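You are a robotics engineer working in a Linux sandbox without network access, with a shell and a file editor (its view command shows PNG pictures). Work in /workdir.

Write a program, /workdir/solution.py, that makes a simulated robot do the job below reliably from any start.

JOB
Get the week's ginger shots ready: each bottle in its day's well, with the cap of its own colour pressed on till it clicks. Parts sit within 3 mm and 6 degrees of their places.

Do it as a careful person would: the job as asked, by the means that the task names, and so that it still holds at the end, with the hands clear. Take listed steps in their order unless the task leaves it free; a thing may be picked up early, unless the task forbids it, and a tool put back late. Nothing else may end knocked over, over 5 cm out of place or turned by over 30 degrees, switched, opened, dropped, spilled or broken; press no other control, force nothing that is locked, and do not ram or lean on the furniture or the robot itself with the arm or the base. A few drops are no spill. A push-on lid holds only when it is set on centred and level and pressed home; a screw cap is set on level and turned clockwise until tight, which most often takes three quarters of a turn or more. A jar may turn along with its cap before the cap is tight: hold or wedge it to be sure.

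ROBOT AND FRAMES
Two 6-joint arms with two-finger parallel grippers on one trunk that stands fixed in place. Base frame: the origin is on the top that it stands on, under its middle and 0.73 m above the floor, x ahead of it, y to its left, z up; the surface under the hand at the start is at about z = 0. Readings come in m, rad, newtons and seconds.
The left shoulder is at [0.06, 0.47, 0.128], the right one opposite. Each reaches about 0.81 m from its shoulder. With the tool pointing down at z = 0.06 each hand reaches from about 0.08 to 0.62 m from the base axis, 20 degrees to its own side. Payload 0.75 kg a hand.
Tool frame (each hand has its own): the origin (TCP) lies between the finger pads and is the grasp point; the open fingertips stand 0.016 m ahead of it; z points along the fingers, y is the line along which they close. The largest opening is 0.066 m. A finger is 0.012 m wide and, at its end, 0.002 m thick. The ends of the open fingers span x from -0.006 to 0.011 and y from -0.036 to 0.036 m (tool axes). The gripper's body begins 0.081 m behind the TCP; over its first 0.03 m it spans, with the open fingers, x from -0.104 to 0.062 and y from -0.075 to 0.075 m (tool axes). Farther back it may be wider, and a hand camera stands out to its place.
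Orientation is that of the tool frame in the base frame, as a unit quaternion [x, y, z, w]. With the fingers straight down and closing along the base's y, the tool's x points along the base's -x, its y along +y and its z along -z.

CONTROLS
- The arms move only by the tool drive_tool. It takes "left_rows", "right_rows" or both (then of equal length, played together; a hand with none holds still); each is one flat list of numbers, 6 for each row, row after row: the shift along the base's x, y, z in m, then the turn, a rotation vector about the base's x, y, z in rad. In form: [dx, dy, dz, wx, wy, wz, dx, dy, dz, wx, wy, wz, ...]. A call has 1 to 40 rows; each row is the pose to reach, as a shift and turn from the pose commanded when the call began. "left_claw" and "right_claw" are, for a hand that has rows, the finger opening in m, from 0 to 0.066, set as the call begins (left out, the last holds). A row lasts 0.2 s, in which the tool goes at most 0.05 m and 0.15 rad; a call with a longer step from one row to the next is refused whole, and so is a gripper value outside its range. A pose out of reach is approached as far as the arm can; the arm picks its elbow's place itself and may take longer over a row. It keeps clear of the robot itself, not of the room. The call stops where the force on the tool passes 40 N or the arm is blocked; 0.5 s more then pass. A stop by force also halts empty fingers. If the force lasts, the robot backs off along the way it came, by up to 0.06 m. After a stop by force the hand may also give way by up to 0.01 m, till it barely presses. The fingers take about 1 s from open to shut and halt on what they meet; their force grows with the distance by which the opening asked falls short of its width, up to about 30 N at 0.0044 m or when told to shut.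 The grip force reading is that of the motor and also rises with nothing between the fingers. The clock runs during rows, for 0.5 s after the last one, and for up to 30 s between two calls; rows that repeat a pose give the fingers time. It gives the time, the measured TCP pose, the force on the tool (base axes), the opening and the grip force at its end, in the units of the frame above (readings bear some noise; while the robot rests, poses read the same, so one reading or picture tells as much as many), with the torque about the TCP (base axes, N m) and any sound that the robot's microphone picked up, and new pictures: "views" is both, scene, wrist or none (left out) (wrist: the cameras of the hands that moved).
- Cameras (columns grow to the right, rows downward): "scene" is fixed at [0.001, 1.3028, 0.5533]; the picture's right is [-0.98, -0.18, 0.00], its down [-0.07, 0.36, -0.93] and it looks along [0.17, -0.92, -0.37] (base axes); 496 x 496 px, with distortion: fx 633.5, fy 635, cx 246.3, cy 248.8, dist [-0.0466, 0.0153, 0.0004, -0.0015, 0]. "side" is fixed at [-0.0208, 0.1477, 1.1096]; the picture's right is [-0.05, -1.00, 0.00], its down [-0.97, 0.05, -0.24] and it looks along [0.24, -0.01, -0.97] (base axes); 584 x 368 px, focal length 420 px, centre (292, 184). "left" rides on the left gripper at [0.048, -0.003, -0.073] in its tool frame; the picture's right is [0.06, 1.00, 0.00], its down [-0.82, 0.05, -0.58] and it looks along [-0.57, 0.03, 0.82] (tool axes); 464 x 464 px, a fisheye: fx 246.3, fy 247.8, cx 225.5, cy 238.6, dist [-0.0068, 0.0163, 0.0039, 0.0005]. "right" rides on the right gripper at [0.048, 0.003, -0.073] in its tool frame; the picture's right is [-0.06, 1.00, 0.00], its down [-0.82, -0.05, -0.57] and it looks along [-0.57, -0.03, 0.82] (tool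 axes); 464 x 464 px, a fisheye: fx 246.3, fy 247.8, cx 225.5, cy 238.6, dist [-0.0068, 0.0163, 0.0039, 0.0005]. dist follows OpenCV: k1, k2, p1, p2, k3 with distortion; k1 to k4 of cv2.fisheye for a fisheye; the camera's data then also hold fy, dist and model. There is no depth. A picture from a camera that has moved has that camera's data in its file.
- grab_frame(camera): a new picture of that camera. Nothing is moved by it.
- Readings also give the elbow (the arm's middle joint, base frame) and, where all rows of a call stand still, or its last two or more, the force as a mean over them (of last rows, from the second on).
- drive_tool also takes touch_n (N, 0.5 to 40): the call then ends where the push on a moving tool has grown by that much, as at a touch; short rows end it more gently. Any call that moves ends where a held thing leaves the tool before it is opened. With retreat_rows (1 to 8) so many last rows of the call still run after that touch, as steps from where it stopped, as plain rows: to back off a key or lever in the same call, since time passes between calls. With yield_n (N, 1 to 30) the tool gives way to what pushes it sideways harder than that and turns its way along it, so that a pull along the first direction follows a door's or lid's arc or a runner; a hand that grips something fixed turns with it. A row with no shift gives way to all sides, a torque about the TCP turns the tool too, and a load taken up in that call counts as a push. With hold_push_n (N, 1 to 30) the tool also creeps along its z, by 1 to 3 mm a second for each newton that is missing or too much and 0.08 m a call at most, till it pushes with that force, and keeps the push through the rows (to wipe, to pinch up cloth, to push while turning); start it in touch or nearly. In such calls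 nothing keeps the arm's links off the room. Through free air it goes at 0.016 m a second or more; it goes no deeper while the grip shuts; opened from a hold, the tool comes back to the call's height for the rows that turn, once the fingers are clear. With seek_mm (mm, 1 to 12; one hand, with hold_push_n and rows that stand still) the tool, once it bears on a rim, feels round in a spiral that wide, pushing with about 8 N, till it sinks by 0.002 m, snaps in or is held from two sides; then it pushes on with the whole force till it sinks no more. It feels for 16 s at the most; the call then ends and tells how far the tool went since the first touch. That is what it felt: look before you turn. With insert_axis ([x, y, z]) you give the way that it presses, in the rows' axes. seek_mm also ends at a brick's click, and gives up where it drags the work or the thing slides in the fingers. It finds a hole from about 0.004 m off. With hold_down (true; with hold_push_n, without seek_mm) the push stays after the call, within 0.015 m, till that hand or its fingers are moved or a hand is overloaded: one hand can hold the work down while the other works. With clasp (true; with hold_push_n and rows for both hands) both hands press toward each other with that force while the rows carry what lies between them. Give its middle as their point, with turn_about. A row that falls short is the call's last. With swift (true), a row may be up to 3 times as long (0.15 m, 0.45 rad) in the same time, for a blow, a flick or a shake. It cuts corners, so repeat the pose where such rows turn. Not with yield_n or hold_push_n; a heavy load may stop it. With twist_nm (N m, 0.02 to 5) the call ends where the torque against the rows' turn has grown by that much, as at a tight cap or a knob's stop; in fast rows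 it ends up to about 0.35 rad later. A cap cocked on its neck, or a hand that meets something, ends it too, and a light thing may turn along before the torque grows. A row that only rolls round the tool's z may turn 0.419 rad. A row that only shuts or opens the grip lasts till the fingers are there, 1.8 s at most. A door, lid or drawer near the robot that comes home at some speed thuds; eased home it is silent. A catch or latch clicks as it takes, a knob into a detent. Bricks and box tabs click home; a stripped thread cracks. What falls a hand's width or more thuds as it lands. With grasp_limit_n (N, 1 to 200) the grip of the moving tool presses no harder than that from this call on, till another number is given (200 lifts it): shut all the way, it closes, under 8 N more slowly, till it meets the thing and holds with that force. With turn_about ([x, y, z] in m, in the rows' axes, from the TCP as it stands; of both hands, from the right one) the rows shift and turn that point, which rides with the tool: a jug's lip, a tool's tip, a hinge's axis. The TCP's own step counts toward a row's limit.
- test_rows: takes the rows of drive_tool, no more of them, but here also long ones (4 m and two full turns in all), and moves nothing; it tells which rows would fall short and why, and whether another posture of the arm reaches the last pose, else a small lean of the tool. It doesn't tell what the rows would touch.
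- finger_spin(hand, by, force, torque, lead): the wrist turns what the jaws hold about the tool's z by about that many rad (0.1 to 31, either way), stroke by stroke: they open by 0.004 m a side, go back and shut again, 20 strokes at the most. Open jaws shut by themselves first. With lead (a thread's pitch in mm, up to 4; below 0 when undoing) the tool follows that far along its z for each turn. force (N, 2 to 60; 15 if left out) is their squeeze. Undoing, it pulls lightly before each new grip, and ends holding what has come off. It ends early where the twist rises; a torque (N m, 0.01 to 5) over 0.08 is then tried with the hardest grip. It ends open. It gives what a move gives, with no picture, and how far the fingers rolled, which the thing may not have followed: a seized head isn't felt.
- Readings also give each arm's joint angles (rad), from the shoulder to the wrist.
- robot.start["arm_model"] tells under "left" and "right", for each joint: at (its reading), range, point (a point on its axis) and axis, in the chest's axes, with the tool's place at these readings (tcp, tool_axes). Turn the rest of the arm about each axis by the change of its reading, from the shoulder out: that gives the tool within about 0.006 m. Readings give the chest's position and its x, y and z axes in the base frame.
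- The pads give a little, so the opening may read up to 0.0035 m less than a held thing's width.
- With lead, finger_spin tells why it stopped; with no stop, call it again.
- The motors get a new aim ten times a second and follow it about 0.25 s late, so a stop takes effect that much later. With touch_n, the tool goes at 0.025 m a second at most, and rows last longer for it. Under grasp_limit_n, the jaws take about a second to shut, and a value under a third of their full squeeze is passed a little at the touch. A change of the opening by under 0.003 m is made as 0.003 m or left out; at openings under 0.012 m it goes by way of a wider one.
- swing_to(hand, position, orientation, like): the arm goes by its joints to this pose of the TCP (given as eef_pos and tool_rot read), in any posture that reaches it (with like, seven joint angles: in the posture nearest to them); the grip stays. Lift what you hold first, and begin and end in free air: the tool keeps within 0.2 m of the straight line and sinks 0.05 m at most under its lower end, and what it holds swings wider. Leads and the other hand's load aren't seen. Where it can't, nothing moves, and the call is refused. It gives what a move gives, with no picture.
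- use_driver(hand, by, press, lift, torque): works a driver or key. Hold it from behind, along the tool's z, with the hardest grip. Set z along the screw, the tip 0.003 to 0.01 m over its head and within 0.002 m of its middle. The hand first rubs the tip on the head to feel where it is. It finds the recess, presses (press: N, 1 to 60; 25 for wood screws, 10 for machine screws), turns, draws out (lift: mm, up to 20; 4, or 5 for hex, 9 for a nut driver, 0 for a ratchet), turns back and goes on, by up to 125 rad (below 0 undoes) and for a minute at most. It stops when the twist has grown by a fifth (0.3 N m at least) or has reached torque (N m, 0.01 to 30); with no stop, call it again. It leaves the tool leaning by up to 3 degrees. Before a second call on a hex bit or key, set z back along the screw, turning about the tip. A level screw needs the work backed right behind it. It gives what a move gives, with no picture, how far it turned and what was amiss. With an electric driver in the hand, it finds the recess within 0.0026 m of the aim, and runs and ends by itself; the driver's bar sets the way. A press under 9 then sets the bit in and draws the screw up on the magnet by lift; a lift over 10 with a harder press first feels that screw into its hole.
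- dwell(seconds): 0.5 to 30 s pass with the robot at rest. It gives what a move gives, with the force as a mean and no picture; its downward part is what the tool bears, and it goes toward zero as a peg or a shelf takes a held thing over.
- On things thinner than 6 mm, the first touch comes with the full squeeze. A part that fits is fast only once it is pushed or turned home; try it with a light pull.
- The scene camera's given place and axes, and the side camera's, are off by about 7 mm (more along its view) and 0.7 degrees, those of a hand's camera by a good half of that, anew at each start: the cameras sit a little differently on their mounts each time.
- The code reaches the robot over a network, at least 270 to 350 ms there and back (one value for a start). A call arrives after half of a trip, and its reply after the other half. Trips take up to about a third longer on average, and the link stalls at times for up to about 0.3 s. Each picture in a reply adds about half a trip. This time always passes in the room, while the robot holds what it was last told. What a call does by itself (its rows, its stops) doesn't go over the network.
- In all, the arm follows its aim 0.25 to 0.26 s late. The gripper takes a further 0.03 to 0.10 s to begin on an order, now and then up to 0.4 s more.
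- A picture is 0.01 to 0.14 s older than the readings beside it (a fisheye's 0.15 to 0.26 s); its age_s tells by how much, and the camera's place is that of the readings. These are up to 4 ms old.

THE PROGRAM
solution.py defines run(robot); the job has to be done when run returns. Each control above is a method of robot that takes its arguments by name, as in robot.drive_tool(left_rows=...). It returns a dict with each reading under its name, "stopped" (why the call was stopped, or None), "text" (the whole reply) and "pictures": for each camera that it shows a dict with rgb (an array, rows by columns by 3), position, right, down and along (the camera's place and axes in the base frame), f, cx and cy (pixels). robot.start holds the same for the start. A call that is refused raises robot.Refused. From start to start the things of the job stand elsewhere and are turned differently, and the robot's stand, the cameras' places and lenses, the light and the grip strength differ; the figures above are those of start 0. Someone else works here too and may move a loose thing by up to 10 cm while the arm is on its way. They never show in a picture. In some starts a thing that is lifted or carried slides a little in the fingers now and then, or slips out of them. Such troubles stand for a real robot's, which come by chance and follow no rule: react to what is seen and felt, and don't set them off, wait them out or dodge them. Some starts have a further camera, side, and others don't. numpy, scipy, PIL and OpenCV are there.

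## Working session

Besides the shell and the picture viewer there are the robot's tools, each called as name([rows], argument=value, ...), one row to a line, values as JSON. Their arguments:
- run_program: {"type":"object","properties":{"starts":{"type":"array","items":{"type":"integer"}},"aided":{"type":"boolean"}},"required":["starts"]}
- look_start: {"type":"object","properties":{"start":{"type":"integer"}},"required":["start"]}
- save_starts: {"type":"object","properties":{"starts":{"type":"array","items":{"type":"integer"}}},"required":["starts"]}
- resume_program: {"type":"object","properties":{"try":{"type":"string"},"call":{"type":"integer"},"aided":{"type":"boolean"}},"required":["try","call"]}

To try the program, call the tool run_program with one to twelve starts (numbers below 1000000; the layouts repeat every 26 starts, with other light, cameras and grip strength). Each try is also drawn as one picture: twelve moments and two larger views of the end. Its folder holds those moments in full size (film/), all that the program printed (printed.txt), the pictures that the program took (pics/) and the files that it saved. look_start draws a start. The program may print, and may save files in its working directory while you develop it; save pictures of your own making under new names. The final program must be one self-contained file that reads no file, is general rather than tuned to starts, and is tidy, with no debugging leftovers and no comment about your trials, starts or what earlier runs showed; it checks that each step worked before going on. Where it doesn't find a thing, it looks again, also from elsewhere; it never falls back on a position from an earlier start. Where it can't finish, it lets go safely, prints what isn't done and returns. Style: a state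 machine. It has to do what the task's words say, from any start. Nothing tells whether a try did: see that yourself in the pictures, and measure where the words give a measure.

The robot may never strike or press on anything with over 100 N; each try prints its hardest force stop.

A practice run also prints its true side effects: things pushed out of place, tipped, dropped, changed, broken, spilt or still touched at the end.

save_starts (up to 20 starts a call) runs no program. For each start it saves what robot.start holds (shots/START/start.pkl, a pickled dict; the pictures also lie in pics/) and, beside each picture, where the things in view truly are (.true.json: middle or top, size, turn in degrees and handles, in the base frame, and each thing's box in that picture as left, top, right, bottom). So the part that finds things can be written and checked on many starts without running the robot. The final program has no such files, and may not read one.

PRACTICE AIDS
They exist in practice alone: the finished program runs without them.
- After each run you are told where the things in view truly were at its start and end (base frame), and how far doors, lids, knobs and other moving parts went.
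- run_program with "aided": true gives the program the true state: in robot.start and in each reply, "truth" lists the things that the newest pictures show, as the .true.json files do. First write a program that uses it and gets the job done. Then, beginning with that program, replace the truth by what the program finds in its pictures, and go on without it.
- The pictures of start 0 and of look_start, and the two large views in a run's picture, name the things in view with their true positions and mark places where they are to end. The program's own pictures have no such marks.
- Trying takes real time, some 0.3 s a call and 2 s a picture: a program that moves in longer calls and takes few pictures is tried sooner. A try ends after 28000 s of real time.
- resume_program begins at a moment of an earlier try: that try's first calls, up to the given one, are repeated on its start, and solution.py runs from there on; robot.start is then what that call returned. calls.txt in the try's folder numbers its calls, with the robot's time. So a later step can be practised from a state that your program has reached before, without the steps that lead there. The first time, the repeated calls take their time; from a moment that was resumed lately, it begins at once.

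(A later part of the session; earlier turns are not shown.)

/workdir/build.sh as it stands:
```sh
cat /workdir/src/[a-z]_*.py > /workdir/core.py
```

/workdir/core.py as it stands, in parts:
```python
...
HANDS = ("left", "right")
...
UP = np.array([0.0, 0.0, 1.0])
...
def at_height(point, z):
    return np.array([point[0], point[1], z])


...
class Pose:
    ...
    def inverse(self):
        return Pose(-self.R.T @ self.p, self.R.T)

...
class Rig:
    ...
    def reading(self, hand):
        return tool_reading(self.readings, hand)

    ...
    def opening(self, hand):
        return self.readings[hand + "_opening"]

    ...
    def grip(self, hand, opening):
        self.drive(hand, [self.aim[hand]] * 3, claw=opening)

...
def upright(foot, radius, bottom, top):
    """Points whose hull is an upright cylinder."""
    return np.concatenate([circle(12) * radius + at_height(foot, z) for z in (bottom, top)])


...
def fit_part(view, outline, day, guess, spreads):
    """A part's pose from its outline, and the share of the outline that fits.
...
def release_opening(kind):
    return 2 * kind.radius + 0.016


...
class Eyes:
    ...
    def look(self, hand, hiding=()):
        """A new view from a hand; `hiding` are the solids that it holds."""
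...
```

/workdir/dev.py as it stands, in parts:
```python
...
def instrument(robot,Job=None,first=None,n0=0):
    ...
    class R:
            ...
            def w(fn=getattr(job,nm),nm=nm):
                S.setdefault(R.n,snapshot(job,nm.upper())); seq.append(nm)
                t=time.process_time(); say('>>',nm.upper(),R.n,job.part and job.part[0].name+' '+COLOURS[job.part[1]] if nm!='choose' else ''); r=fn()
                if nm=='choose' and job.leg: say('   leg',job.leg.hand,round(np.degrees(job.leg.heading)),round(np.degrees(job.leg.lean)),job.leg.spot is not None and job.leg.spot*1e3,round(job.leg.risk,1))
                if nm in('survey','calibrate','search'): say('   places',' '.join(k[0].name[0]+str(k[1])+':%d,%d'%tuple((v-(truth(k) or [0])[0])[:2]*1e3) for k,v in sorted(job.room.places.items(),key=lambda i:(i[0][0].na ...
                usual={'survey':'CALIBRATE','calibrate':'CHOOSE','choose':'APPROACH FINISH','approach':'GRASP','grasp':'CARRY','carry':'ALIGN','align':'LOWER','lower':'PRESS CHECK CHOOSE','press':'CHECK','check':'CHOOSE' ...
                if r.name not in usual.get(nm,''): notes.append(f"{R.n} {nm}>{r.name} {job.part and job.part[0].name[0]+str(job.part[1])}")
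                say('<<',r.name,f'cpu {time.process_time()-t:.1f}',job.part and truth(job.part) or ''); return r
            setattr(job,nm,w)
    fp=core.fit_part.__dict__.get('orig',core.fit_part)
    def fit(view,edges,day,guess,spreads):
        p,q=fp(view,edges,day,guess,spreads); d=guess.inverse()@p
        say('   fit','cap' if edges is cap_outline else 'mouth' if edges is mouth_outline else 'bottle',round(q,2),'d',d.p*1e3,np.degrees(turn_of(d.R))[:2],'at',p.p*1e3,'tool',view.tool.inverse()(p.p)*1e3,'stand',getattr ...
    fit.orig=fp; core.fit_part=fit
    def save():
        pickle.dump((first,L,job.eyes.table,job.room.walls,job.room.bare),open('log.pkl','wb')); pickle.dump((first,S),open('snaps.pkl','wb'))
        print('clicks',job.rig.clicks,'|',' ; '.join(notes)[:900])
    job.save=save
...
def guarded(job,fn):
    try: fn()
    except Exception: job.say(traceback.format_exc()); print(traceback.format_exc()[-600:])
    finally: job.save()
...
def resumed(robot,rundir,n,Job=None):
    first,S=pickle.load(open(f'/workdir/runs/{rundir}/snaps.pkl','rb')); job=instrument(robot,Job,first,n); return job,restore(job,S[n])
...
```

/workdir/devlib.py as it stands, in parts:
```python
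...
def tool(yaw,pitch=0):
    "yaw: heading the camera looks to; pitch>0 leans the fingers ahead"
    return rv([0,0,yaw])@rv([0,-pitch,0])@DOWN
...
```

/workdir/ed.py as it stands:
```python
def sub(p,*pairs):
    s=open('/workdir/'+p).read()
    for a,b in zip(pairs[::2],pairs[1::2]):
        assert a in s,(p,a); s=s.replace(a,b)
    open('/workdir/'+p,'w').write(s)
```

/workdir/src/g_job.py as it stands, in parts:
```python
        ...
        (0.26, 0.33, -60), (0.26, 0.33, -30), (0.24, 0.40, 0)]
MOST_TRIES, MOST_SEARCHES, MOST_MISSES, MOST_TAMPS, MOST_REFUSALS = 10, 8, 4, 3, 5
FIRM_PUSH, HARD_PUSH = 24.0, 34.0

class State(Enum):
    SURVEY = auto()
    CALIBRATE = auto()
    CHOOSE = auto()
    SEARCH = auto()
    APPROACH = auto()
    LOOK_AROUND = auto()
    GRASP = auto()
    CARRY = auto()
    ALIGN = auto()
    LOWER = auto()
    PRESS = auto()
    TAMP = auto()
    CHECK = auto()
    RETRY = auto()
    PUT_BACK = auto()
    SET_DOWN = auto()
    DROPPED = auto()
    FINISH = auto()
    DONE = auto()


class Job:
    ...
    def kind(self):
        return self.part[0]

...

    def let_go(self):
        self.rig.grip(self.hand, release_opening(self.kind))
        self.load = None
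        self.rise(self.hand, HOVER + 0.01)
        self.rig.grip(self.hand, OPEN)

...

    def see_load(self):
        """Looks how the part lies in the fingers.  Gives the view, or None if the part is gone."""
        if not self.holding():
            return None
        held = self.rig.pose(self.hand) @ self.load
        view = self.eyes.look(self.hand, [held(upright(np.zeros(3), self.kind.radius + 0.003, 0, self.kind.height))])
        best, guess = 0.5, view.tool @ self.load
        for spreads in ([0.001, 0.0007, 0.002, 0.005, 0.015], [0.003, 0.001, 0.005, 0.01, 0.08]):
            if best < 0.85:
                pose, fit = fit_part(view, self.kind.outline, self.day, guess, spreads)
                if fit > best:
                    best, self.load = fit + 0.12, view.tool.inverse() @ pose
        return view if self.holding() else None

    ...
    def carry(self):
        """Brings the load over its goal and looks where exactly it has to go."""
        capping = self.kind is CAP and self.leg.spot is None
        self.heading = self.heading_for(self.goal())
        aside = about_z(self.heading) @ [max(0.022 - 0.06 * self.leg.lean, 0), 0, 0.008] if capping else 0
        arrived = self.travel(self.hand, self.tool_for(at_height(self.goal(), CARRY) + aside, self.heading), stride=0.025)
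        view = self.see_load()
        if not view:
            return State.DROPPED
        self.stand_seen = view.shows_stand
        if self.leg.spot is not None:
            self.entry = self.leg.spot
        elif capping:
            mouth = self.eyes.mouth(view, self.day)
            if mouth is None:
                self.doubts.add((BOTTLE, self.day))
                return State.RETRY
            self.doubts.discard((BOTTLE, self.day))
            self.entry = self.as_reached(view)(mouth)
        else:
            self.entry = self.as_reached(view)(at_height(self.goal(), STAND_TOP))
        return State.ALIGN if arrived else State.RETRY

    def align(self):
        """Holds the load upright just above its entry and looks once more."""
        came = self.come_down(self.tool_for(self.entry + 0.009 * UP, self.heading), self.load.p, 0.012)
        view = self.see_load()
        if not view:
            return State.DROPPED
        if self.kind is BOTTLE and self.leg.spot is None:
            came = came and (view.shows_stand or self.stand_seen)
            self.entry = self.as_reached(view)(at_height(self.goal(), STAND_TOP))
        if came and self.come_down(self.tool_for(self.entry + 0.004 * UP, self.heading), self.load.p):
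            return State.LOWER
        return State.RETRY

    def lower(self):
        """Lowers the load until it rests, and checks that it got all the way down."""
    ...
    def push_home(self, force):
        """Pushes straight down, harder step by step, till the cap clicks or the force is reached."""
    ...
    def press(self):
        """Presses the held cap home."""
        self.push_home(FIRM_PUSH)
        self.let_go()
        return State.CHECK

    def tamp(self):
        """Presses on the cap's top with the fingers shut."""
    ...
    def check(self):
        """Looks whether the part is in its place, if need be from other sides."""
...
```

run_program(starts=[100,102,103,104], aided=true)

```text
start 100: the program ran to its end; ended at 1101 s after 621 calls; force stops 0; side effects: none; picture: runs/016_start100/film.png
truly, at the start (base frame, m): marble shot stand middle [0.258, -0.049, 0.018], turned -89.0 degrees; red shot bottle middle [0.123, 0.288, 0.041], turned -119.0 degrees; orange shot bottle middle [0.359, 0.184, 0.041], turned -167.0 degrees; white shot bottle middle [0.394, 0.007, 0.041], turned 96.0 degrees; green shot bottle middle [0.25, 0.247, 0.041], turned 121.0 degrees; blue shot bottle middle [0.146, -0.01, 0.041], turned -73.0 degrees; purple shot bottle middle [0.369, 0.099, 0.041], turned -152.0 degrees; black shot bottle middle [0.137, 0.165, 0.041], turned 59.0 degrees; red bottle cap middle [0.227, -0.265, 0.009], turned -70.0 degrees; orange bottle cap middle [0.325, -0.277, 0.009], turned 120.0 degrees; white bottle cap middle [0.435, -0.064, 0.009], turned 165.0 degrees; green bottle cap middle [0.031, -0.221, 0.009], turned -109.0 degrees; blue bottle cap middle [0.242, -0.352, 0.009], turned -113.0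 degrees; purple bottle cap middle [0.368, -0.524, 0.009], turned 96.0 degrees; black bottle cap middle [0.269, -0.41, 0.009], turned -59.0 degrees; leaflet middle [0.598, -0.114, 0.133], turned -91.0 degrees
truly, at the end (base frame, m): marble shot stand middle [0.258, -0.049, 0.018], turned -89.0 degrees; red shot bottle middle [0.267, 0.096, 0.053], turned -110.0 degrees; orange shot bottle middle [0.268, 0.048, 0.053], turned 172.0 degrees; white shot bottle middle [0.268, -0.002, 0.053], turned 41.0 degrees; green shot bottle middle [0.27, -0.048, 0.053], turned 102.0 degrees; blue shot bottle middle [0.27, -0.096, 0.053], turned -94.0 degrees; purple shot bottle middle [0.271, -0.145, 0.053], turned -118.0 degrees; black shot bottle middle [0.272, -0.192, 0.053], turned 98.0 degrees; red bottle cap middle [0.267, 0.096, 0.089], turned -36.0 degrees; orange bottle cap middle [0.268, 0.048, 0.089], turned 137.0 degrees; white bottle cap middle [0.268, -0.002, 0.089], turned -177.0 degrees; green bottle cap middle [0.27, -0.048, 0.089], turned -127.0 degrees; blue bottle cap middle [0.27, -0.096, 0.089], turned -116.0 degrees; purple bottle cap middle [0.271, -0.145, 0.089], turned 175.0 degrees; black bottle cap middle [0.272, -0.192, 0.089], turned -22.0 degrees; lid middle [0.64, -0.58, 0.107], turned -78.0 degrees
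clicks 7 | 301 lower>RETRY b3

start 102: the program ran to its end; ended at 1278 s after 765 calls; force stops 0; side effects: none; picture: runs/016_start102/film.png
truly, at the start (base frame, m): marble shot stand middle [0.329, -0.161, 0.018], turned 86.0 degrees; red shot bottle middle [0.438, 0.045, 0.041], turned -84.0 degrees; orange shot bottle middle [0.338, 0.246, 0.041], turned 84.0 degrees; white shot bottle middle [0.423, 0.265, 0.041], turned 84.0 degrees; green shot bottle middle [0.249, 0.1, 0.041], turned -101.0 degrees; blue shot bottle middle [0.365, 0.091, 0.041], turned 145.0 degrees; purple shot bottle middle [0.335, 0.351, 0.041], turned 177.0 degrees; black shot bottle middle [0.347, 0.448, 0.041], turned 136.0 degrees; red bottle cap middle [0.424, -0.344, 0.009], turned -159.0 degrees; orange bottle cap middle [0.338, -0.405, 0.009], turned -91.0 degrees; white bottle cap middle [0.435, -0.121, 0.009], turned -17.0 degrees; green bottle cap middle [0.133, -0.208, 0.009], turned 143.0 degrees; blue bottle cap middle [0.424, -0.266, 0.009], turned 63.0 degrees; purple bottle cap middle [0.118, -0.277, 0.009], turned 110.0 degrees; black bottle cap middle [0.087, -0.076, 0.009], turned 44.0 degrees; leaflet middle [0.582, -0.059, 0.133], turned -93.0 degrees
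truly, at the end (base frame, m): marble shot stand middle [0.329, -0.161, 0.018], turned 86.0 degrees; red shot bottle middle [0.307, -0.304, 0.053], turned -71.0 degrees; orange shot bottle middle [0.311, -0.256, 0.053], turned 78.0 degrees; white shot bottle middle [0.315, -0.208, 0.053], turned 89.0 degrees; green shot bottle middle [0.318, -0.159, 0.053], turned -133.0 degrees; blue shot bottle middle [0.322, -0.112, 0.053], turned 63.0 degrees; purple shot bottle middle [0.326, -0.064, 0.053], turned -158.0 degrees; black shot bottle middle [0.33, -0.016, 0.053], turned 79.0 degrees; red bottle cap middle [0.307, -0.304, 0.089], turned -114.0 degrees; orange bottle cap middle [0.311, -0.256, 0.089], turned -47.0 degrees; white bottle cap middle [0.315, -0.208, 0.089], turned -89.0 degrees; green bottle cap middle [0.318, -0.159, 0.089], turned 117.0 degrees; blue bottle cap middle [0.322, -0.112, 0.089], turned 148.0 degrees; purple bottle cap middle [0.326, -0.064, 0.089], turned 106.0 degrees; black bottle cap middle [0.33, -0.016, 0.089], turned 1.0 degrees; lid middle [0.64, -0.58, 0.107], turned -78.0 degrees
clicks 7 | 289 lower>RETRY b3

start 103: the program ran to its end; ended at 1023 s after 614 calls; force stops 0; side effects: none; picture: runs/016_start103/film.png
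truly, at the start (base frame, m): marble shot stand middle [0.16, 0.002, 0.018], turned -89.0 degrees; red shot bottle middle [0.058, 0.211, 0.041], turned 72.0 degrees; orange shot bottle middle [0.379, 0.374, 0.041], turned 91.0 degrees; white shot bottle middle [0.319, -0.01, 0.041], turned -108.0 degrees; green shot bottle middle [0.234, 0.26, 0.041], turned -72.0 degrees; blue shot bottle middle [0.291, 0.133, 0.041], turned 4.0 degrees; purple shot bottle middle [0.269, 0.355, 0.041], turned 55.0 degrees; black shot bottle middle [0.261, -0.065, 0.041], turned 77.0 degrees; red bottle cap middle [0.319, -0.094, 0.009], turned 84.0 degrees; orange bottle cap middle [0.322, -0.244, 0.009], turned -121.0 degrees; white bottle cap middle [0.269, -0.15, 0.009], turned -115.0 degrees; green bottle cap middle [0.142, -0.294, 0.009], turned 67.0 degrees; blue bottle cap middle [0.218, -0.427, 0.009], turned -94.0 degrees; purple bottle cap middle [0.257, -0.249, 0.009], turned -48.0 degrees; black bottle cap middle [-0.029, -0.32, 0.009], turned 173.0 degrees; leaflet middle [0.484, 0.087, 0.133], turned -95.0 degrees
truly, at the end (base frame, m): marble shot stand middle [0.16, 0.002, 0.018], turned -89.0 degrees; red shot bottle middle [0.17, 0.145, 0.053], turned 31.0 degrees; orange shot bottle middle [0.171, 0.099, 0.053], turned 35.0 degrees; white shot bottle middle [0.17, 0.051, 0.053], turned -75.0 degrees; green shot bottle middle [0.171, 0.003, 0.053], turned -98.0 degrees; blue shot bottle middle [0.171, -0.046, 0.053], turned -19.0 degrees; purple shot bottle middle [0.173, -0.094, 0.053], turned 30.0 degrees; black shot bottle middle [0.173, -0.141, 0.053], turned 85.0 degrees; red bottle cap middle [0.17, 0.145, 0.089], turned 46.0 degrees; orange bottle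 cap middle [0.171, 0.099, 0.089], turned -82.0 degrees; white bottle cap middle [0.17, 0.051, 0.089], turned -169.0 degrees; green bottle cap middle [0.171, 0.003, 0.089], turned 77.0 degrees; blue bottle cap middle [0.171, -0.046, 0.089], turned -35.0 degrees; purple bottle cap middle [0.173, -0.094, 0.089], turned -19.0 degrees; black bottle cap middle [0.173, -0.141, 0.089], turned 130.0 degrees; lid middle [0.54, -0.53, 0.107], turned -78.0 degrees
clicks 7 |

start 104: the program ran to its end; ended at 1215 s after 738 calls; force stops 0; side effects: none; picture: runs/016_start104/film.png
truly, at the start (base frame, m): marble shot stand middle [0.293, 0.055, 0.018], turned 102.0 degrees; red shot bottle middle [0.347, 0.518, 0.041], turned -88.0 degrees; orange shot bottle middle [0.232, 0.323, 0.041], turned -119.0 degrees; white shot bottle middle [0.383, 0.467, 0.041], turned -93.0 degrees; green shot bottle middle [0.05, 0.104, 0.041], turned 137.0 degrees; blue shot bottle middle [0.162, 0.122, 0.041], turned -106.0 degrees; purple shot bottle middle [0.381, 0.302, 0.041], turned 93.0 degrees; black shot bottle middle [0.479, 0.351, 0.041], turned -94.0 degrees; red bottle cap middle [0.477, -0.279, 0.009], turned 66.0 degrees; orange bottle cap middle [0.131, -0.039, 0.009], turned -95.0 degrees; white bottle cap middle [0.061, -0.076, 0.009], turned -147.0 degrees; green bottle cap middle [0.135, -0.109, 0.009], turned -166.0 degrees; blue bottle cap middle [0.255, -0.377, 0.009], turned -96.0 degrees; purple bottle cap middle [0.303, -0.283, 0.009], turned 38.0 degrees; black bottle cap middle [0.266, -0.219, 0.009], turned -1.0 degrees; leaflet middle [0.577, -0.003, 0.133], turned -99.0 degrees
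truly, at the end (base frame, m): marble shot stand middle [0.293, 0.055, 0.018], turned 102.0 degrees; red shot bottle middle [0.312, -0.088, 0.053], turned -114.0 degrees; orange shot bottle middle [0.302, -0.042, 0.053], turned -134.0 degrees; white shot bottle middle [0.293, 0.006, 0.053], turned -126.0 degrees; green shot bottle middle [0.282, 0.052, 0.053], turned 46.0 degrees; blue shot bottle middle [0.273, 0.1, 0.053], turned -92.0 degrees; purple shot bottle middle [0.264, 0.146, 0.053], turned 63.0 degrees; black shot bottle middle [0.254, 0.193, 0.053], turned -133.0 degrees; red bottle cap middle [0.312, -0.088, 0.089], turned 129.0 degrees; orange bottle cap middle [0.302, -0.042, 0.089], turned -86.0 degrees; white bottle cap middle [0.293, 0.006, 0.089], turned 172.0 degrees; green bottle cap middle [0.282, 0.052, 0.089], turned -176.0 degrees; blue bottle cap middle [0.273, 0.1, 0.089], turned -38.0 degrees; purple bottle cap middle [0.264, 0.146, 0.089], turned 123.0 degrees; black bottle cap middle [0.254, 0.193, 0.089], turned 73.0 degrees; lid middle [0.64, -0.48, 0.107], turned -78.0 degrees
clicks 7 | 219 lower>RETRY c3 ; 571 approach>CHOOSE c0 ; 601 lower>RETRY c0
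```

```bash
cd /workdir; cat > solution.py <<'EOF'
def run(robot):
    s=robot.start
    print({k:s[k] for k in ('clock','right_eef_pos','right_tool_rot','right_force','right_opening','right_finger_force','stopped') if k in s}, s.get('heard'))
EOF
sed -n 279,293p runs/015_start100/calls.txt | tr '\n' ';'
```

```text
279 516.9 s drive_tool;280 519.2 s drive_tool;281 520.3 s drive_tool;282 523.2 s drive_tool;283 524.2 s drive_tool;284 526.6 s drive_tool;285 527.7 s drive_tool;286 529.9 s drive_tool;287 531.1 s drive_tool;288 533.4 s drive_tool;289 534.5 s drive_tool;290 536.7 s drive_tool;291 537.8 s drive_tool;292 539.9 s drive_tool;293 546.4 s drive_tool;
```

resume_program(try="015_start100", call=289)

```text
start 100: the program ran to its end; ended at 535 s after 0 calls; force stops 0; side effects: none; picture: runs/017_start100/film.png
truly, at the start (base frame, m): marble shot stand middle [0.258, -0.049, 0.018], turned -89.0 degrees; red shot bottle middle [0.123, 0.288, 0.041], turned -119.0 degrees; orange shot bottle middle [0.359, 0.184, 0.041], turned -167.0 degrees; white shot bottle middle [0.394, 0.007, 0.041], turned 96.0 degrees; green shot bottle middle [0.25, 0.247, 0.041], turned 121.0 degrees; blue shot bottle middle [0.146, -0.01, 0.041], turned -73.0 degrees; purple shot bottle middle [0.369, 0.099, 0.041], turned -152.0 degrees; black shot bottle middle [0.137, 0.165, 0.041], turned 59.0 degrees; red bottle cap middle [0.227, -0.265, 0.009], turned -70.0 degrees; orange bottle cap middle [0.325, -0.277, 0.009], turned 120.0 degrees; white bottle cap middle [0.435, -0.064, 0.009], turned 165.0 degrees; green bottle cap middle [0.031, -0.221, 0.009], turned -109.0 degrees; blue bottle cap middle [0.242, -0.352, 0.009], turned -113.0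 degrees; purple bottle cap middle [0.368, -0.524, 0.009], turned 96.0 degrees; black bottle cap middle [0.269, -0.41, 0.009], turned -59.0 degrees; leaflet middle [0.598, -0.114, 0.133], turned -91.0 degrees
truly, at the end (base frame, m): marble shot stand middle [0.258, -0.049, 0.018], turned -89.0 degrees; red shot bottle middle [0.267, 0.095, 0.053], turned -108.0 degrees; orange shot bottle middle [0.267, 0.047, 0.053], turned 172.0 degrees; white shot bottle middle [0.394, 0.007, 0.041], turned 96.0 degrees; green shot bottle middle [0.25, 0.247, 0.041], turned 121.0 degrees; blue shot bottle middle [0.341, -0.051, 0.017], turned -176.0 degrees; purple shot bottle middle [0.369, 0.099, 0.041], turned -152.0 degrees; black shot bottle middle [0.137, 0.165, 0.041], turned 59.0 degrees; red bottle cap middle [0.227, -0.265, 0.009], turned -70.0 degrees; orange bottle cap middle [0.267, 0.047, 0.089], turned 138.0 degrees; white bottle cap middle [0.435, -0.064, 0.009], turned 165.0 degrees; green bottle cap middle [0.031, -0.221, 0.009], turned -109.0 degrees; blue bottle cap middle [0.343, -0.087, 0.017], turned -176.0 degrees; purple bottle cap middle [0.368, -0.524, 0.009], turned 96.0 degrees; black bottle cap middle [0.269, -0.41, 0.009], turned -59.0 degrees; leaflet middle [0.598, -0.114, 0.133], turned -91.0 degrees
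{'clock': 534.5, 'right_eef_pos': [0.3002, -0.3242, 0.3], 'right_tool_rot': [-0.156, 0.987, 0.021, -0.013], 'right_force': [2.5, 2.4, 1.1], 'right_opening': 0.0659, 'right_finger_force': 0.0, 'stopped': None} None
```

```bash
cd /workdir; cat solution.py; ls runs | tail -3
```

```text
def run(robot):
    s=robot.start
    print({k:s[k] for k in ('clock','right_eef_pos','right_tool_rot','right_force','right_opening','right_finger_force','stopped') if k in s}, s.get('heard'))
016_start103
016_start104
017_start100
```

resume_program(try="015_start100", call=250)

```text
start 100: the program ran to its end; ended at 459 s after 0 calls; force stops 0; side effects: week fri cap is still touched; picture: runs/018_start100/film.png
truly, at the start (base frame, m): marble shot stand middle [0.258, -0.049, 0.018], turned -89.0 degrees; red shot bottle middle [0.123, 0.288, 0.041], turned -119.0 degrees; orange shot bottle middle [0.359, 0.184, 0.041], turned -167.0 degrees; white shot bottle middle [0.394, 0.007, 0.041], turned 96.0 degrees; green shot bottle middle [0.25, 0.247, 0.041], turned 121.0 degrees; blue shot bottle middle [0.146, -0.01, 0.041], turned -73.0 degrees; purple shot bottle middle [0.369, 0.099, 0.041], turned -152.0 degrees; black shot bottle middle [0.137, 0.165, 0.041], turned 59.0 degrees; red bottle cap middle [0.227, -0.265, 0.009], turned -70.0 degrees; orange bottle cap middle [0.325, -0.277, 0.009], turned 120.0 degrees; white bottle cap middle [0.435, -0.064, 0.009], turned 165.0 degrees; green bottle cap middle [0.031, -0.221, 0.009], turned -109.0 degrees; blue bottle cap middle [0.242, -0.352, 0.009], turned -113.0 degrees; purple bottle cap middle [0.368, -0.524, 0.009], turned 96.0 degrees; black bottle cap middle [0.269, -0.41, 0.009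], turned -59.0 degrees; leaflet middle [0.598, -0.114, 0.133], turned -91.0 degrees
truly, at the end (base frame, m): marble shot stand middle [0.258, -0.049, 0.018], turned -89.0 degrees; red shot bottle middle [0.267, 0.095, 0.053], turned -108.0 degrees; orange shot bottle middle [0.267, 0.047, 0.053], turned 172.0 degrees; white shot bottle middle [0.394, 0.007, 0.041], turned 96.0 degrees; green shot bottle middle [0.25, 0.247, 0.041], turned 121.0 degrees; blue shot bottle middle [0.267, -0.095, 0.054], turned -97.0 degrees; purple shot bottle middle [0.369, 0.099, 0.041], turned -152.0 degrees; black shot bottle middle [0.137, 0.165, 0.041], turned 59.0 degrees; red bottle cap middle [0.227, -0.265, 0.009], turned -70.0 degrees; orange bottle cap middle [0.267, 0.047, 0.089], turned 138.0 degrees; white bottle cap middle [0.435, -0.064, 0.009], turned 165.0 degrees; green bottle cap middle [0.031, -0.221, 0.009], turned -109.0 degrees; blue bottle cap middle [0.264, -0.092, 0.09], turned -87.0 degrees; purple bottle cap middle [0.368, -0.524, 0.009], turned 96.0 degrees; black bottle cap middle [0.269, -0.41, 0.009], turned -59.0 degrees; leaflet middle [0.598, -0.114, 0.133], turned -91.0 degrees
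{'clock': 458.6, 'right_eef_pos': [0.2712, -0.0936, 0.1005], 'right_tool_rot': [-0.502, 0.864, 0.021, -0.01], 'right_force': [0.2, -0.2, 0.2], 'right_opening': 0.0433, 'right_finger_force': 0.0, 'stopped': None} None
```

```bash
cd /workdir; ls runs/018_start100 runs/018_start100/film runs/018_start100/pics | head -40; python -c "
import cv2
im=cv2.imread('runs/018_start100/film.png'); print(im.shape); cv2.imwrite('v/a.png',im[-400:])"
```

```text
runs/018_start100:
calls.txt
film
film.png
printed.txt
solution.py

runs/018_start100/film:
00_0s.png
01_25s.png
02_46s.png
03_81s.png
04_112s.png
05_137s.png
06_173s.png
07_205s.png
08_258s.png
09_321s.png
10_376s.png
11_459s.png
(1000, 1280, 3)ls: cannot access 'runs/018_start100/pics': No such file or directory
```

View /workdir/v/a.png

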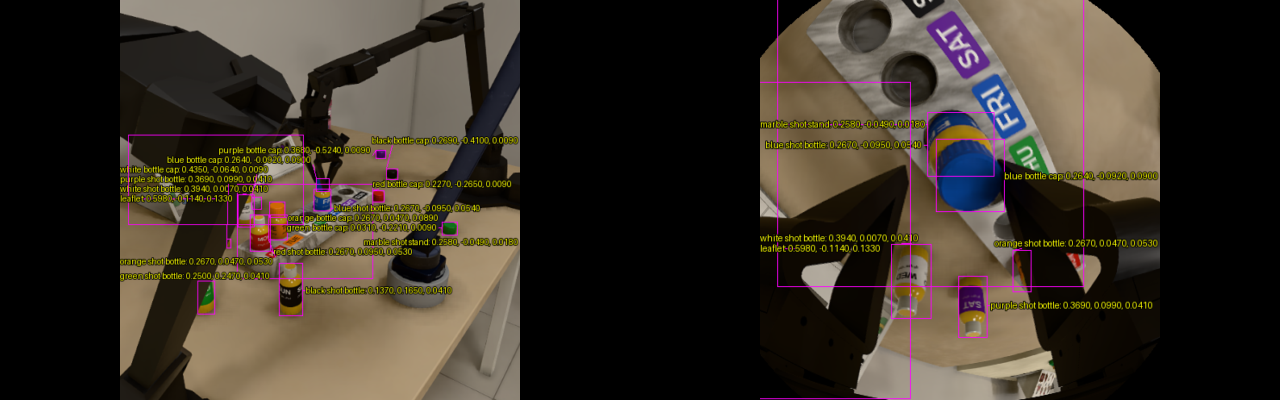

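```bash
cd /workdir; cat > solution.py <<'EOF'
def run(robot):
    s=robot.start
    print(s['text'][:900].replace('\n','; '))
EOF
```

```text
(no output)
```

resume_program(try="015_start100", call=248)

```text
start 100: the program ran to its end; ended at 456 s after 0 calls; force stops 0; side effects: week fri cap is still touched; picture: runs/019_start100/film.png
truly, at the start (base frame, m): marble shot stand middle [0.258, -0.049, 0.018], turned -89.0 degrees; red shot bottle middle [0.123, 0.288, 0.041], turned -119.0 degrees; orange shot bottle middle [0.359, 0.184, 0.041], turned -167.0 degrees; white shot bottle middle [0.394, 0.007, 0.041], turned 96.0 degrees; green shot bottle middle [0.25, 0.247, 0.041], turned 121.0 degrees; blue shot bottle middle [0.146, -0.01, 0.041], turned -73.0 degrees; purple shot bottle middle [0.369, 0.099, 0.041], turned -152.0 degrees; black shot bottle middle [0.137, 0.165, 0.041], turned 59.0 degrees; red bottle cap middle [0.227, -0.265, 0.009], turned -70.0 degrees; orange bottle cap middle [0.325, -0.277, 0.009], turned 120.0 degrees; white bottle cap middle [0.435, -0.064, 0.009], turned 165.0 degrees; green bottle cap middle [0.031, -0.221, 0.009], turned -109.0 degrees; blue bottle cap middle [0.242, -0.352, 0.009], turned -113.0 degrees; purple bottle cap middle [0.368, -0.524, 0.009], turned 96.0 degrees; black bottle cap middle [0.269, -0.41, 0.009], turned -59.0 degrees; leaflet middle [0.598, -0.114, 0.133], turned -91.0 degrees
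truly, at the end (base frame, m): marble shot stand middle [0.258, -0.049, 0.018], turned -89.0 degrees; red shot bottle middle [0.267, 0.095, 0.053], turned -108.0 degrees; orange shot bottle middle [0.267, 0.047, 0.053], turned 172.0 degrees; white shot bottle middle [0.394, 0.007, 0.041], turned 96.0 degrees; green shot bottle middle [0.25, 0.247, 0.041], turned 121.0 degrees; blue shot bottle middle [0.271, -0.096, 0.052], turned -93.0 degrees; purple shot bottle middle [0.369, 0.099, 0.041], turned -152.0 degrees; black shot bottle middle [0.137, 0.165, 0.041], turned 59.0 degrees; red bottle cap middle [0.227, -0.265, 0.009], turned -70.0 degrees; orange bottle cap middle [0.267, 0.047, 0.089], turned 138.0 degrees; white bottle cap middle [0.435, -0.064, 0.009], turned 165.0 degrees; green bottle cap middle [0.031, -0.221, 0.009], turned -109.0 degrees; blue bottle cap middle [0.271, -0.095, 0.089], turned -83.0 degrees; purple bottle cap middle [0.368, -0.524, 0.009], turned 96.0 degrees; black bottle cap middle [0.269, -0.41, 0.009], turned -59.0 degrees; leaflet middle [0.598, -0.114, 0.133], turned -91.0 degrees
clock: 455.6; left_eef_pos: [0.263, 0.521, 0.3087]; left_tool_rot: [-0.011, 1.0, -0.009, -0.001]; left_force: [-0.3, -0.1, -0.2]; left_ft_torque: [-0.02, 0.01, 0.03]; left_opening: 0.0655; left_finger_force: 0.0; left_joint angles: [-0.262, -0.452, 0.0, 1.738, 0.017, 1.862, -0.236]; left_elbow: [-0.0149, 0.4499, 0.4241]; right_eef_pos: [0.2714, -0.0938, 0.1006]; right_tool_rot: [-0.502, 0.865, 0.021, -0.01]; right_force: [-5.6, -6.3, 13.9]; right_ft_torque: [-0.07, -0.08, 0.08]; right_opening: 0.0261; right_finger_force: 32.7; right_joint angles: [1.037, 0.305, 0.0, 1.592, 0.049, 1.243, -0.031]; right_elbow: [0.1351, -0.3439, 0.396]; right joints allow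 a turn about the tool's z of: [2.967, -2.967]; chest position: [-0.0001, 0.0001, 0.1279]; chest axes: [[1.0, 0.0, 0.0001], [0.0, 1.0, 0.0], [-0.0001, 0.0, 1.0]]; heard: snap
```

```bash
cd /workdir; grep -n -A22 ">> LOWER.*cap blue" runs/016_start100/log.txt | cut -c1-150 | head -24; for f in runs/01[36]*/log.txt; do awk '/>> PRESS/{p=1;m=0} p&&/ F \[/{s=$0; sub(/.* F \[/,"",s); sub(/\].*/,"",s); n=split(s,a," "); if(a[3]>m)m=a[3]; if($0~/snap|click/)c=a[3]} p&&/^<</{printf "%d/%d ",c,m; p=0}' $f; echo; done
```

```text
318:>> LOWER 211 cap blue
319-  212 r n3 foot [270.7 -94.2  92.6] F [1 0 4] op 26 tilt [-0.2 -0.6]   
320-  213 r n3 foot [270.  -97.8  84.5] F [1 1 3] op 26 tilt [-0.1 -0.1]   
321-  214 r n2 foot [270.3 -97.3  81.1] F [0 1 3] op 26 tilt [-0.1 -0.1]   
322-  215 r n2 foot [270.9 -96.9  80.7] F [-1 -1  7] op 26 tilt [-0.3 -0.2]   
323-<< PRESS cpu 0.0 ([0.27, -0.097, 0.09], 0)
324->> PRESS 215 cap blue
325-  216 r n2 foot [271.5 -96.1  80.7] F [-3 -2 11] op 26 tilt [-0.4 -0.3]   
326-  217 r n2 foot [271.8 -95.6  79.5] F [ 1  2 16] op 26 tilt [-0.5 -0.6]  snap 
327-  218 r n3 foot [271.8 -95.5  79.7] F [-1  0  2] op 26 tilt [-0.5 -0.7]   
328-  219 r n3 foot [271.8 -95.5  79.6] F [ 0 -1  1] op 43 tilt [-0.5 -0.7]   
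329-  220 r n4 tip [271.6 -96.9 134.5] F [ 0  0 -3] op 43   
330-  221 r n2 tip [271.5 -96.5 145.1] F [ 1 -1 -4] op 43   
331-  222 r n3 tip [272.  -96.2 146.7] F [ 2  3 -1] op 66   
332-<< CHECK cpu 0.0 ([0.27, -0.096, 0.089], 0)
333->> CHECK 222 cap blue
334-  223 r n1 tip [272.1 -96.2 146.9] F [ 2  3 -2] op 66   PIC
335-<< CHOOSE cpu 0.1 ([0.27, -0.096, 0.089], 0)
336->> CHOOSE 223 
337-   leg right 50 24 False 2.9
338-<< APPROACH cpu 1.3 ([0.227, -0.265, 0.009], 0)
339->> APPROACH 223 cap red
340-  224 r n8 tip [ 192.4 -307.7  137.6] F [1 4 2] op 66   
18/18 20/20 16/16 23/23 16/16 16/6 20/20 
21/21 16/16 21/21 16/16 19/19 22/23 12/12 
14/14 17/17 16/16 23/23 13/13 22/22 21/21 
26/26 26/5 18/18 21/21 21/21 25/25 25/6 
18/18 16/16 19/19 20/21 19/19 18/18 13/13 
12/12 19/19 17/17 12/12 14/14 23/23 20/20 
23/23 26/26 14/14 21/21 14/14 21/21 16/16 
12/12 20/20 12/13 18/18 20/20 13/13 22/22 
```

```bash
cd /workdir; cat > solution.py <<'EOF'
import numpy as np, cv2
def run(robot):
    ims=[]
    def do(tag,rows,claw=None):
        kw={} if claw is None else {'right_claw':claw}
        r=robot.drive_tool(right_rows=[float(v) for row in rows for v in row],**kw)
        r=robot.drive_tool(right_rows=[0.0]*6,views='wrist')
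        T={t['name']:t for t in r['truth']}
        print(tag,r['right_eef_pos'],r['right_force'],r['right_opening'],r['right_finger_force'],[(T[n]['centre'],T[n]['tilt']) for n in('blue shot bottle','blue bottle cap') if n in T],r.get('heard'))
        ims.append(cv2.resize(r['pictures']['right']['rgb'][100:280,140:340,::-1],None,fx=2,fy=2))
    Z=[0]*6
    do('still',[Z]*3)
    do('shut',[Z]*6,0.0)
    do('open43',[Z]*3,0.043)
    do('open50',[Z]*3,0.050)
    do('open66',[Z]*3,0.066)
    do('up',[[0,0,0.012,0,0,0]]*3)
    cv2.imwrite('/workdir/v/a.png',np.vstack([np.hstack(ims[:3]),np.hstack(ims[3:])]))
EOF
```

```text
(no output)
```

resume_program(try="015_start100", call=250, aided=true)

```text
start 100: the program ran to its end; ended at 477 s after 12 calls; force stops 0; side effects: none; picture: runs/020_start100/film.png
truly, at the start (base frame, m): marble shot stand middle [0.258, -0.049, 0.018], turned -89.0 degrees; red shot bottle middle [0.123, 0.288, 0.041], turned -119.0 degrees; orange shot bottle middle [0.359, 0.184, 0.041], turned -167.0 degrees; white shot bottle middle [0.394, 0.007, 0.041], turned 96.0 degrees; green shot bottle middle [0.25, 0.247, 0.041], turned 121.0 degrees; blue shot bottle middle [0.146, -0.01, 0.041], turned -73.0 degrees; purple shot bottle middle [0.369, 0.099, 0.041], turned -152.0 degrees; black shot bottle middle [0.137, 0.165, 0.041], turned 59.0 degrees; red bottle cap middle [0.227, -0.265, 0.009], turned -70.0 degrees; orange bottle cap middle [0.325, -0.277, 0.009], turned 120.0 degrees; white bottle cap middle [0.435, -0.064, 0.009], turned 165.0 degrees; green bottle cap middle [0.031, -0.221, 0.009], turned -109.0 degrees; blue bottle cap middle [0.242, -0.352, 0.009], turned -113.0 degrees;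 purple bottle cap middle [0.368, -0.524, 0.009], turned 96.0 degrees; black bottle cap middle [0.269, -0.41, 0.009], turned -59.0 degrees; leaflet middle [0.598, -0.114, 0.133], turned -91.0 degrees
truly, at the end (base frame, m): marble shot stand middle [0.258, -0.049, 0.018], turned -89.0 degrees; red shot bottle middle [0.267, 0.095, 0.053], turned -108.0 degrees; orange shot bottle middle [0.267, 0.047, 0.053], turned 172.0 degrees; white shot bottle middle [0.394, 0.007, 0.041], turned 96.0 degrees; green shot bottle middle [0.25, 0.247, 0.041], turned 121.0 degrees; blue shot bottle middle [0.27, -0.097, 0.053], turned -98.0 degrees; purple shot bottle middle [0.369, 0.099, 0.041], turned -152.0 degrees; black shot bottle middle [0.137, 0.165, 0.041], turned 59.0 degrees; red bottle cap middle [0.227, -0.265, 0.009], turned -70.0 degrees; orange bottle cap middle [0.267, 0.047, 0.089], turned 138.0 degrees; white bottle cap middle [0.435, -0.064, 0.009], turned 165.0 degrees; green bottle cap middle [0.031, -0.221, 0.009], turned -109.0 degrees; blue bottle cap middle [0.27, -0.097, 0.089], turned -87.0 degrees; purple bottle cap middle [0.368, -0.524, 0.009], turned 96.0 degrees; black bottle cap middle [0.269, -0.41, 0.009], turned -59.0 degrees; leaflet middle [0.598, -0.114, 0.133], turned -91.0 degrees
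still [0.2711, -0.0937, 0.1002] [0.3, -1.0, 0.7] 0.0433 0.1 [([0.267, -0.095, 0.054], 7), ([0.264, -0.092, 0.09], 7)] None
shut [0.271, -0.0937, 0.1001] [0.7, 0.2, 2.0] 0.0257 32.8 [([0.27, -0.097, 0.053], 0), ([0.27, -0.097, 0.089], 0)] None
open43 [0.271, -0.094, 0.1001] [0.5, 0.2, 0.2] 0.0429 0.1 [([0.27, -0.097, 0.053], 0), ([0.27, -0.097, 0.089], 0)] None
open50 [0.2709, -0.0941, 0.0999] [0.8, 0.2, 1.0] 0.0499 0.1 [([0.27, -0.097, 0.053], 0), ([0.27, -0.097, 0.089], 0)] None
open66 [0.2707, -0.0942, 0.0996] [-0.2, 0.1, 0.4] 0.0659 0.1 [([0.27, -0.097, 0.053], 0), ([0.27, -0.097, 0.089], 0)] None
up [0.2694, -0.0961, 0.1039] [-0.8, -0.8, -3.4] 0.0659 0.0 [([0.27, -0.097, 0.053], 0), ([0.27, -0.097, 0.089], 0)] None
```

View /workdir/v/a.png

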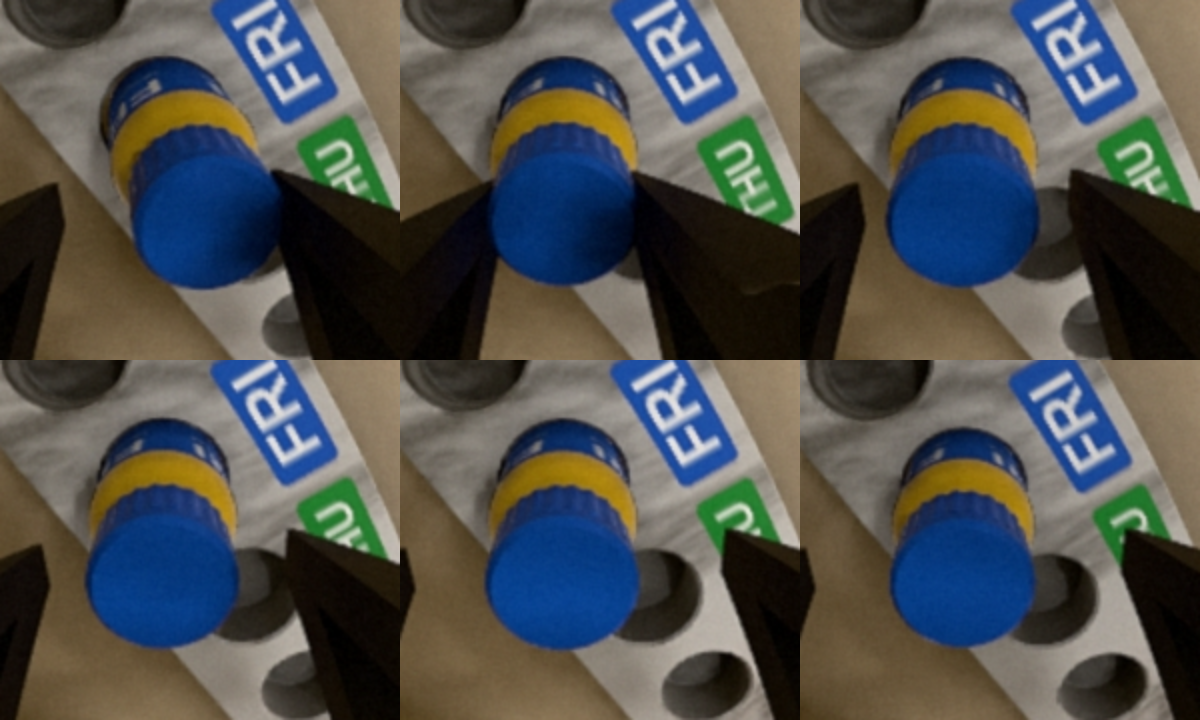

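```bash
cd /workdir && cat > /tmp/p3.py <<'EOF'
from ed import sub
sub('src/g_job.py',
'''MOST_TRIES, MOST_SEARCHES, MOST_MISSES, MOST_TAMPS, MOST_REFUSALS = 10, 8, 4, 3, 5
''','''MOST_TRIES, MOST_SEARCHES, MOST_MISSES, MOST_RELEASES, MOST_TAMPS, MOST_REFUSALS = 10, 8, 4, 4, 3, 5
''',
'''    TAMP = auto()
''','''    RELEASE = auto()
    TAMP = auto()
''',
'''    def see_load(self):
''','''    def view_of_load(self):
        held = self.rig.pose(self.hand) @ self.load
        return self.eyes.look(self.hand, [held(upright(np.zeros(3), self.kind.radius + 0.003, 0, self.kind.height))])

    def see_load(self):
''',
'''        held = self.rig.pose(self.hand) @ self.load
        view = self.eyes.look(self.hand, [held(upright(np.zeros(3), self.kind.radius + 0.003, 0, self.kind.height))])
        best,''','''        view = self.view_of_load()
        best,''',
'''            return State.RETRY
        foot = at_height(self.foot(), 0)
        self.let_go()
        if self.leg.spot is None:
''','''            return State.RETRY
        return State.RELEASE

    def clings(self):
        """Whether the part has gone aside with one of the opened fingers."""
        view = self.view_of_load()
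        pose, fit = fit_part(view, self.kind.outline, self.day, view.tool @ self.load, [0.002, 0.005, 0.002, 0.05, 0.02])
        aside = view.tool.inverse()(pose(self.kind.grip_height * UP))[1]
        return fit < 0.4 or abs(aside) + self.kind.radius > self.rig.opening(self.hand) / 2 - 0.003

    def release(self):
        """Opens the fingers and leaves.  While the part clings to one, they first shut and open again."""
        foot = at_height(self.foot(), 0)
        for _ in range(MOST_RELEASES):
            self.rig.grip(self.hand, release_opening(self.kind))
            if not self.clings():
                break
            self.rig.grip(self.hand, 0.0)
        self.let_go()
        if self.leg.spot is None:
''',
'''        self.push_home(FIRM_PUSH)
        self.let_go()
        return State.CHECK
''','''        self.push_home(FIRM_PUSH)
        return State.RELEASE
''',
'''    def let_go(self):
        self.rig.grip(self.hand, release_opening(self.kind))
''','''    def let_go(self):
        if self.rig.opening(self.hand) < release_opening(self.kind) - 0.003:
            self.rig.grip(self.hand, release_opening(self.kind))
''')
sub('dev.py',"'lower':'PRESS CHECK CHOOSE','press':'CHECK'","'lower':'PRESS RELEASE','press':'RELEASE','release':'CHECK CHOOSE'",
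"    fp=core.fit_part","""    cl=job.clings
    def clings():
        r=cl()
        if r: notes.append(f"{R.n} CLINGS")
        return r
    job.clings=clings
    fp=core.fit_part""")
EOF
PYTHONPATH=. python /tmp/p3.py; sh build.sh; cat > e2.py <<'EOF'
from dev import *
def run(robot):
    job,state=resumed(robot,'016_start100',215); job.rig.aim={h:job.rig.reading(h) for h in HANDS}
    def f():
        job.release(); job.clicks=job.rig.clicks; job.tamps=2
        print(job.check()); print(job.tamp())
    guarded(job,f)
EOF
printf 'import sys; sys.path.insert(0,"/workdir")\nfrom e2 import run\n' > solution.py
```

```text
(no output)
```

resume_program(try="015_start100", call=250, aided=true)

```text
start 100: the program ran to its end; ended at 509 s after 35 calls; force stops 1, the hardest at 41 N; side effects: none; picture: runs/021_start100/film.png
truly, at the start (base frame, m): marble shot stand middle [0.258, -0.049, 0.018], turned -89.0 degrees; red shot bottle middle [0.123, 0.288, 0.041], turned -119.0 degrees; orange shot bottle middle [0.359, 0.184, 0.041], turned -167.0 degrees; white shot bottle middle [0.394, 0.007, 0.041], turned 96.0 degrees; green shot bottle middle [0.25, 0.247, 0.041], turned 121.0 degrees; blue shot bottle middle [0.146, -0.01, 0.041], turned -73.0 degrees; purple shot bottle middle [0.369, 0.099, 0.041], turned -152.0 degrees; black shot bottle middle [0.137, 0.165, 0.041], turned 59.0 degrees; red bottle cap middle [0.227, -0.265, 0.009], turned -70.0 degrees; orange bottle cap middle [0.325, -0.277, 0.009], turned 120.0 degrees; white bottle cap middle [0.435, -0.064, 0.009], turned 165.0 degrees; green bottle cap middle [0.031, -0.221, 0.009], turned -109.0 degrees; blue bottle cap middle [0.242, -0.352, 0.009], turned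 -113.0 degrees; purple bottle cap middle [0.368, -0.524, 0.009], turned 96.0 degrees; black bottle cap middle [0.269, -0.41, 0.009], turned -59.0 degrees; leaflet middle [0.598, -0.114, 0.133], turned -91.0 degrees
truly, at the end (base frame, m): marble shot stand middle [0.258, -0.049, 0.018], turned -89.0 degrees; red shot bottle middle [0.267, 0.095, 0.053], turned -108.0 degrees; orange shot bottle middle [0.267, 0.047, 0.053], turned 172.0 degrees; white shot bottle middle [0.394, 0.007, 0.041], turned 96.0 degrees; green shot bottle middle [0.25, 0.247, 0.041], turned 121.0 degrees; blue shot bottle middle [0.271, -0.097, 0.053], turned -96.0 degrees; purple shot bottle middle [0.369, 0.099, 0.041], turned -152.0 degrees; black shot bottle middle [0.137, 0.165, 0.041], turned 59.0 degrees; red bottle cap middle [0.227, -0.265, 0.009], turned -70.0 degrees; orange bottle cap middle [0.267, 0.047, 0.089], turned 138.0 degrees; white bottle cap middle [0.435, -0.064, 0.009], turned 165.0 degrees; green bottle cap middle [0.031, -0.221, 0.009], turned -109.0 degrees; blue bottle cap middle [0.271, -0.097, 0.089], turned -86.0 degrees; purple bottle cap middle [0.368, -0.524, 0.009], turned 96.0 degrees; black bottle cap middle [0.269, -0.41, 0.009], turned -59.0 degrees; leaflet middle [0.598, -0.114, 0.133], turned -91.0 degrees
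State.TAMP
State.CHECK
clicks 1 | 217 CLINGS ; 223 check>TAMP c4 ; 238 (right hand): the force on the tool passed its limit at 41 N (the reading  ; 250 tamp>CHECK c4
```

```bash
cd /workdir; cut -c1-170 runs/$(ls runs | tail -1)/log.txt
```

```text
>> RELEASE 215 cap blue
  216 r n3 foot [271.8 -95.9  78.1] F [1 0 1] op 43 tilt [-0.1 -0.3]   
  217 r n1 foot [271.8 -95.9  78. ] F [ 0 -1  1] op 43 tilt [-0.1 -0.3]   PIC
   fit cap 0.67 d [0.  7.3 1.8] [-0.9  0.4] at [265.6 -92.6  80.2] tool [ 3.4  7.7 20.4] stand True
  218 r n3 foot [271.7 -95.9  78. ] F [0 0 2] op 26 tilt [-0.1 -0.3]   
  219 r n3 foot [271.6 -96.   77.9] F [1 0 1] op 43 tilt [-0.1 -0.3]   
  220 r n1 foot [271.7 -96.2  77.8] F [1 0 1] op 43 tilt [-0.1 -0.3]   PIC
   fit cap 0.79 d [-0.2 -0.9  1. ] [-3.2  1. ] at [272.4 -97.3  79.2] tool [ 3.7 -0.5 21.1] stand True
  221 r n5 tip [273.1 -95.6 143.2] F [ 0  0 -4] op 43   
  222 r n3 tip [273.2 -95.2 143.8] F [ 1  2 -2] op 66   
<< CHECK cpu 0.4 ([0.271, -0.097, 0.089], 0)
>> CHECK 222 cap blue
  223 r n1 tip [273.3 -94.9 144.9] F [ 3  3 -1] op 66   PIC
<< TAMP cpu 0.1 ([0.271, -0.097, 0.089], 0)
>> TAMP 223 cap blue
  224 r n2 tip [272.8 -96.  137.1] F [1 1 3] op 2   
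  225 r n3 tip [269.6 -97.7 116.7] F [1 1 2] op 0   
  226 r n2 tip [270.1 -96.  105.2] F [0 2 2] op 0   
  227 r n2 tip [270.9 -97.3 104.1] F [0 1 2] op 0   
  228 r n3 tip [271.3 -97.1  99. ] F [1 2 6] op 0   
  229 r n2 tip [272.3 -95.8  99.4] F [ 1  2 14] op 0   
  230 r n2 tip [272.4 -96.1  99.2] F [ 0  1 14] op 0   
  231 r n2 tip [271.7 -96.4  99. ] F [ 0 -1 17] op 0   
  232 r n2 tip [272.  -95.8  99.1] F [ 1  1 24] op 0   
  233 r n2 tip [271.6 -96.6  99. ] F [-2 -4 22] op 0   
  234 r n2 tip [271.6 -96.2  98.9] F [-2 -3 27] op 0   
  235 r n2 tip [271.9 -96.5  98.9] F [-5 -8 28] op 0   
  236 r n2 tip [271.8 -96.   98.8] F [-6 -8 32] op 0   
  237 r n2 tip [271.6 -95.9  98.8] F [-4 -8 37] op 0   
  238 r n2 tip [269.3 -94.8  99.5] F [-2 -2  1] op 0 stopped in row 2 (right hand): the force on the tool passed its limit at 41 N (the readings are from after the stop);
  239 r n2 tip [270.1 -93.8  99.6] F [0 4 8] op 0   
  240 r n2 tip [270.  -95.5  99.6] F [-3 -1  6] op 0   
  241 r n2 tip [270.2 -95.6  99.5] F [-3  0 12] op 0   
  242 r n2 tip [270.4 -95.2  99.4] F [-6 -4 14] op 0   
  243 r n2 tip [270.8 -94.5  99.4] F [-5  2 22] op 0   
  244 r n2 tip [270.2 -94.7  99.2] F [-5  3 24] op 0   
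  245 r n2 tip [269.8 -95.6  99. ] F [-8  1 25] op 0   
  246 r n2 tip [270.2 -94.6  99. ] F [-6  4 34] op 0   
  247 r n5 tip [270.1 -94.8  99.5] F [-2  2  7] op 0   
  248 r n4 tip [274.3 -99.8 132.2] F [-1  0 -3] op 0   
  249 r n2 tip [274.7 -99.8 145.4] F [ 0  0 -3] op 0   
  250 r n3 tip [274.6 -99.6 147.9] F [ 1  3 -2] op 66   
<< CHECK cpu 0.1 ([0.271, -0.097, 0.089], 0)
```

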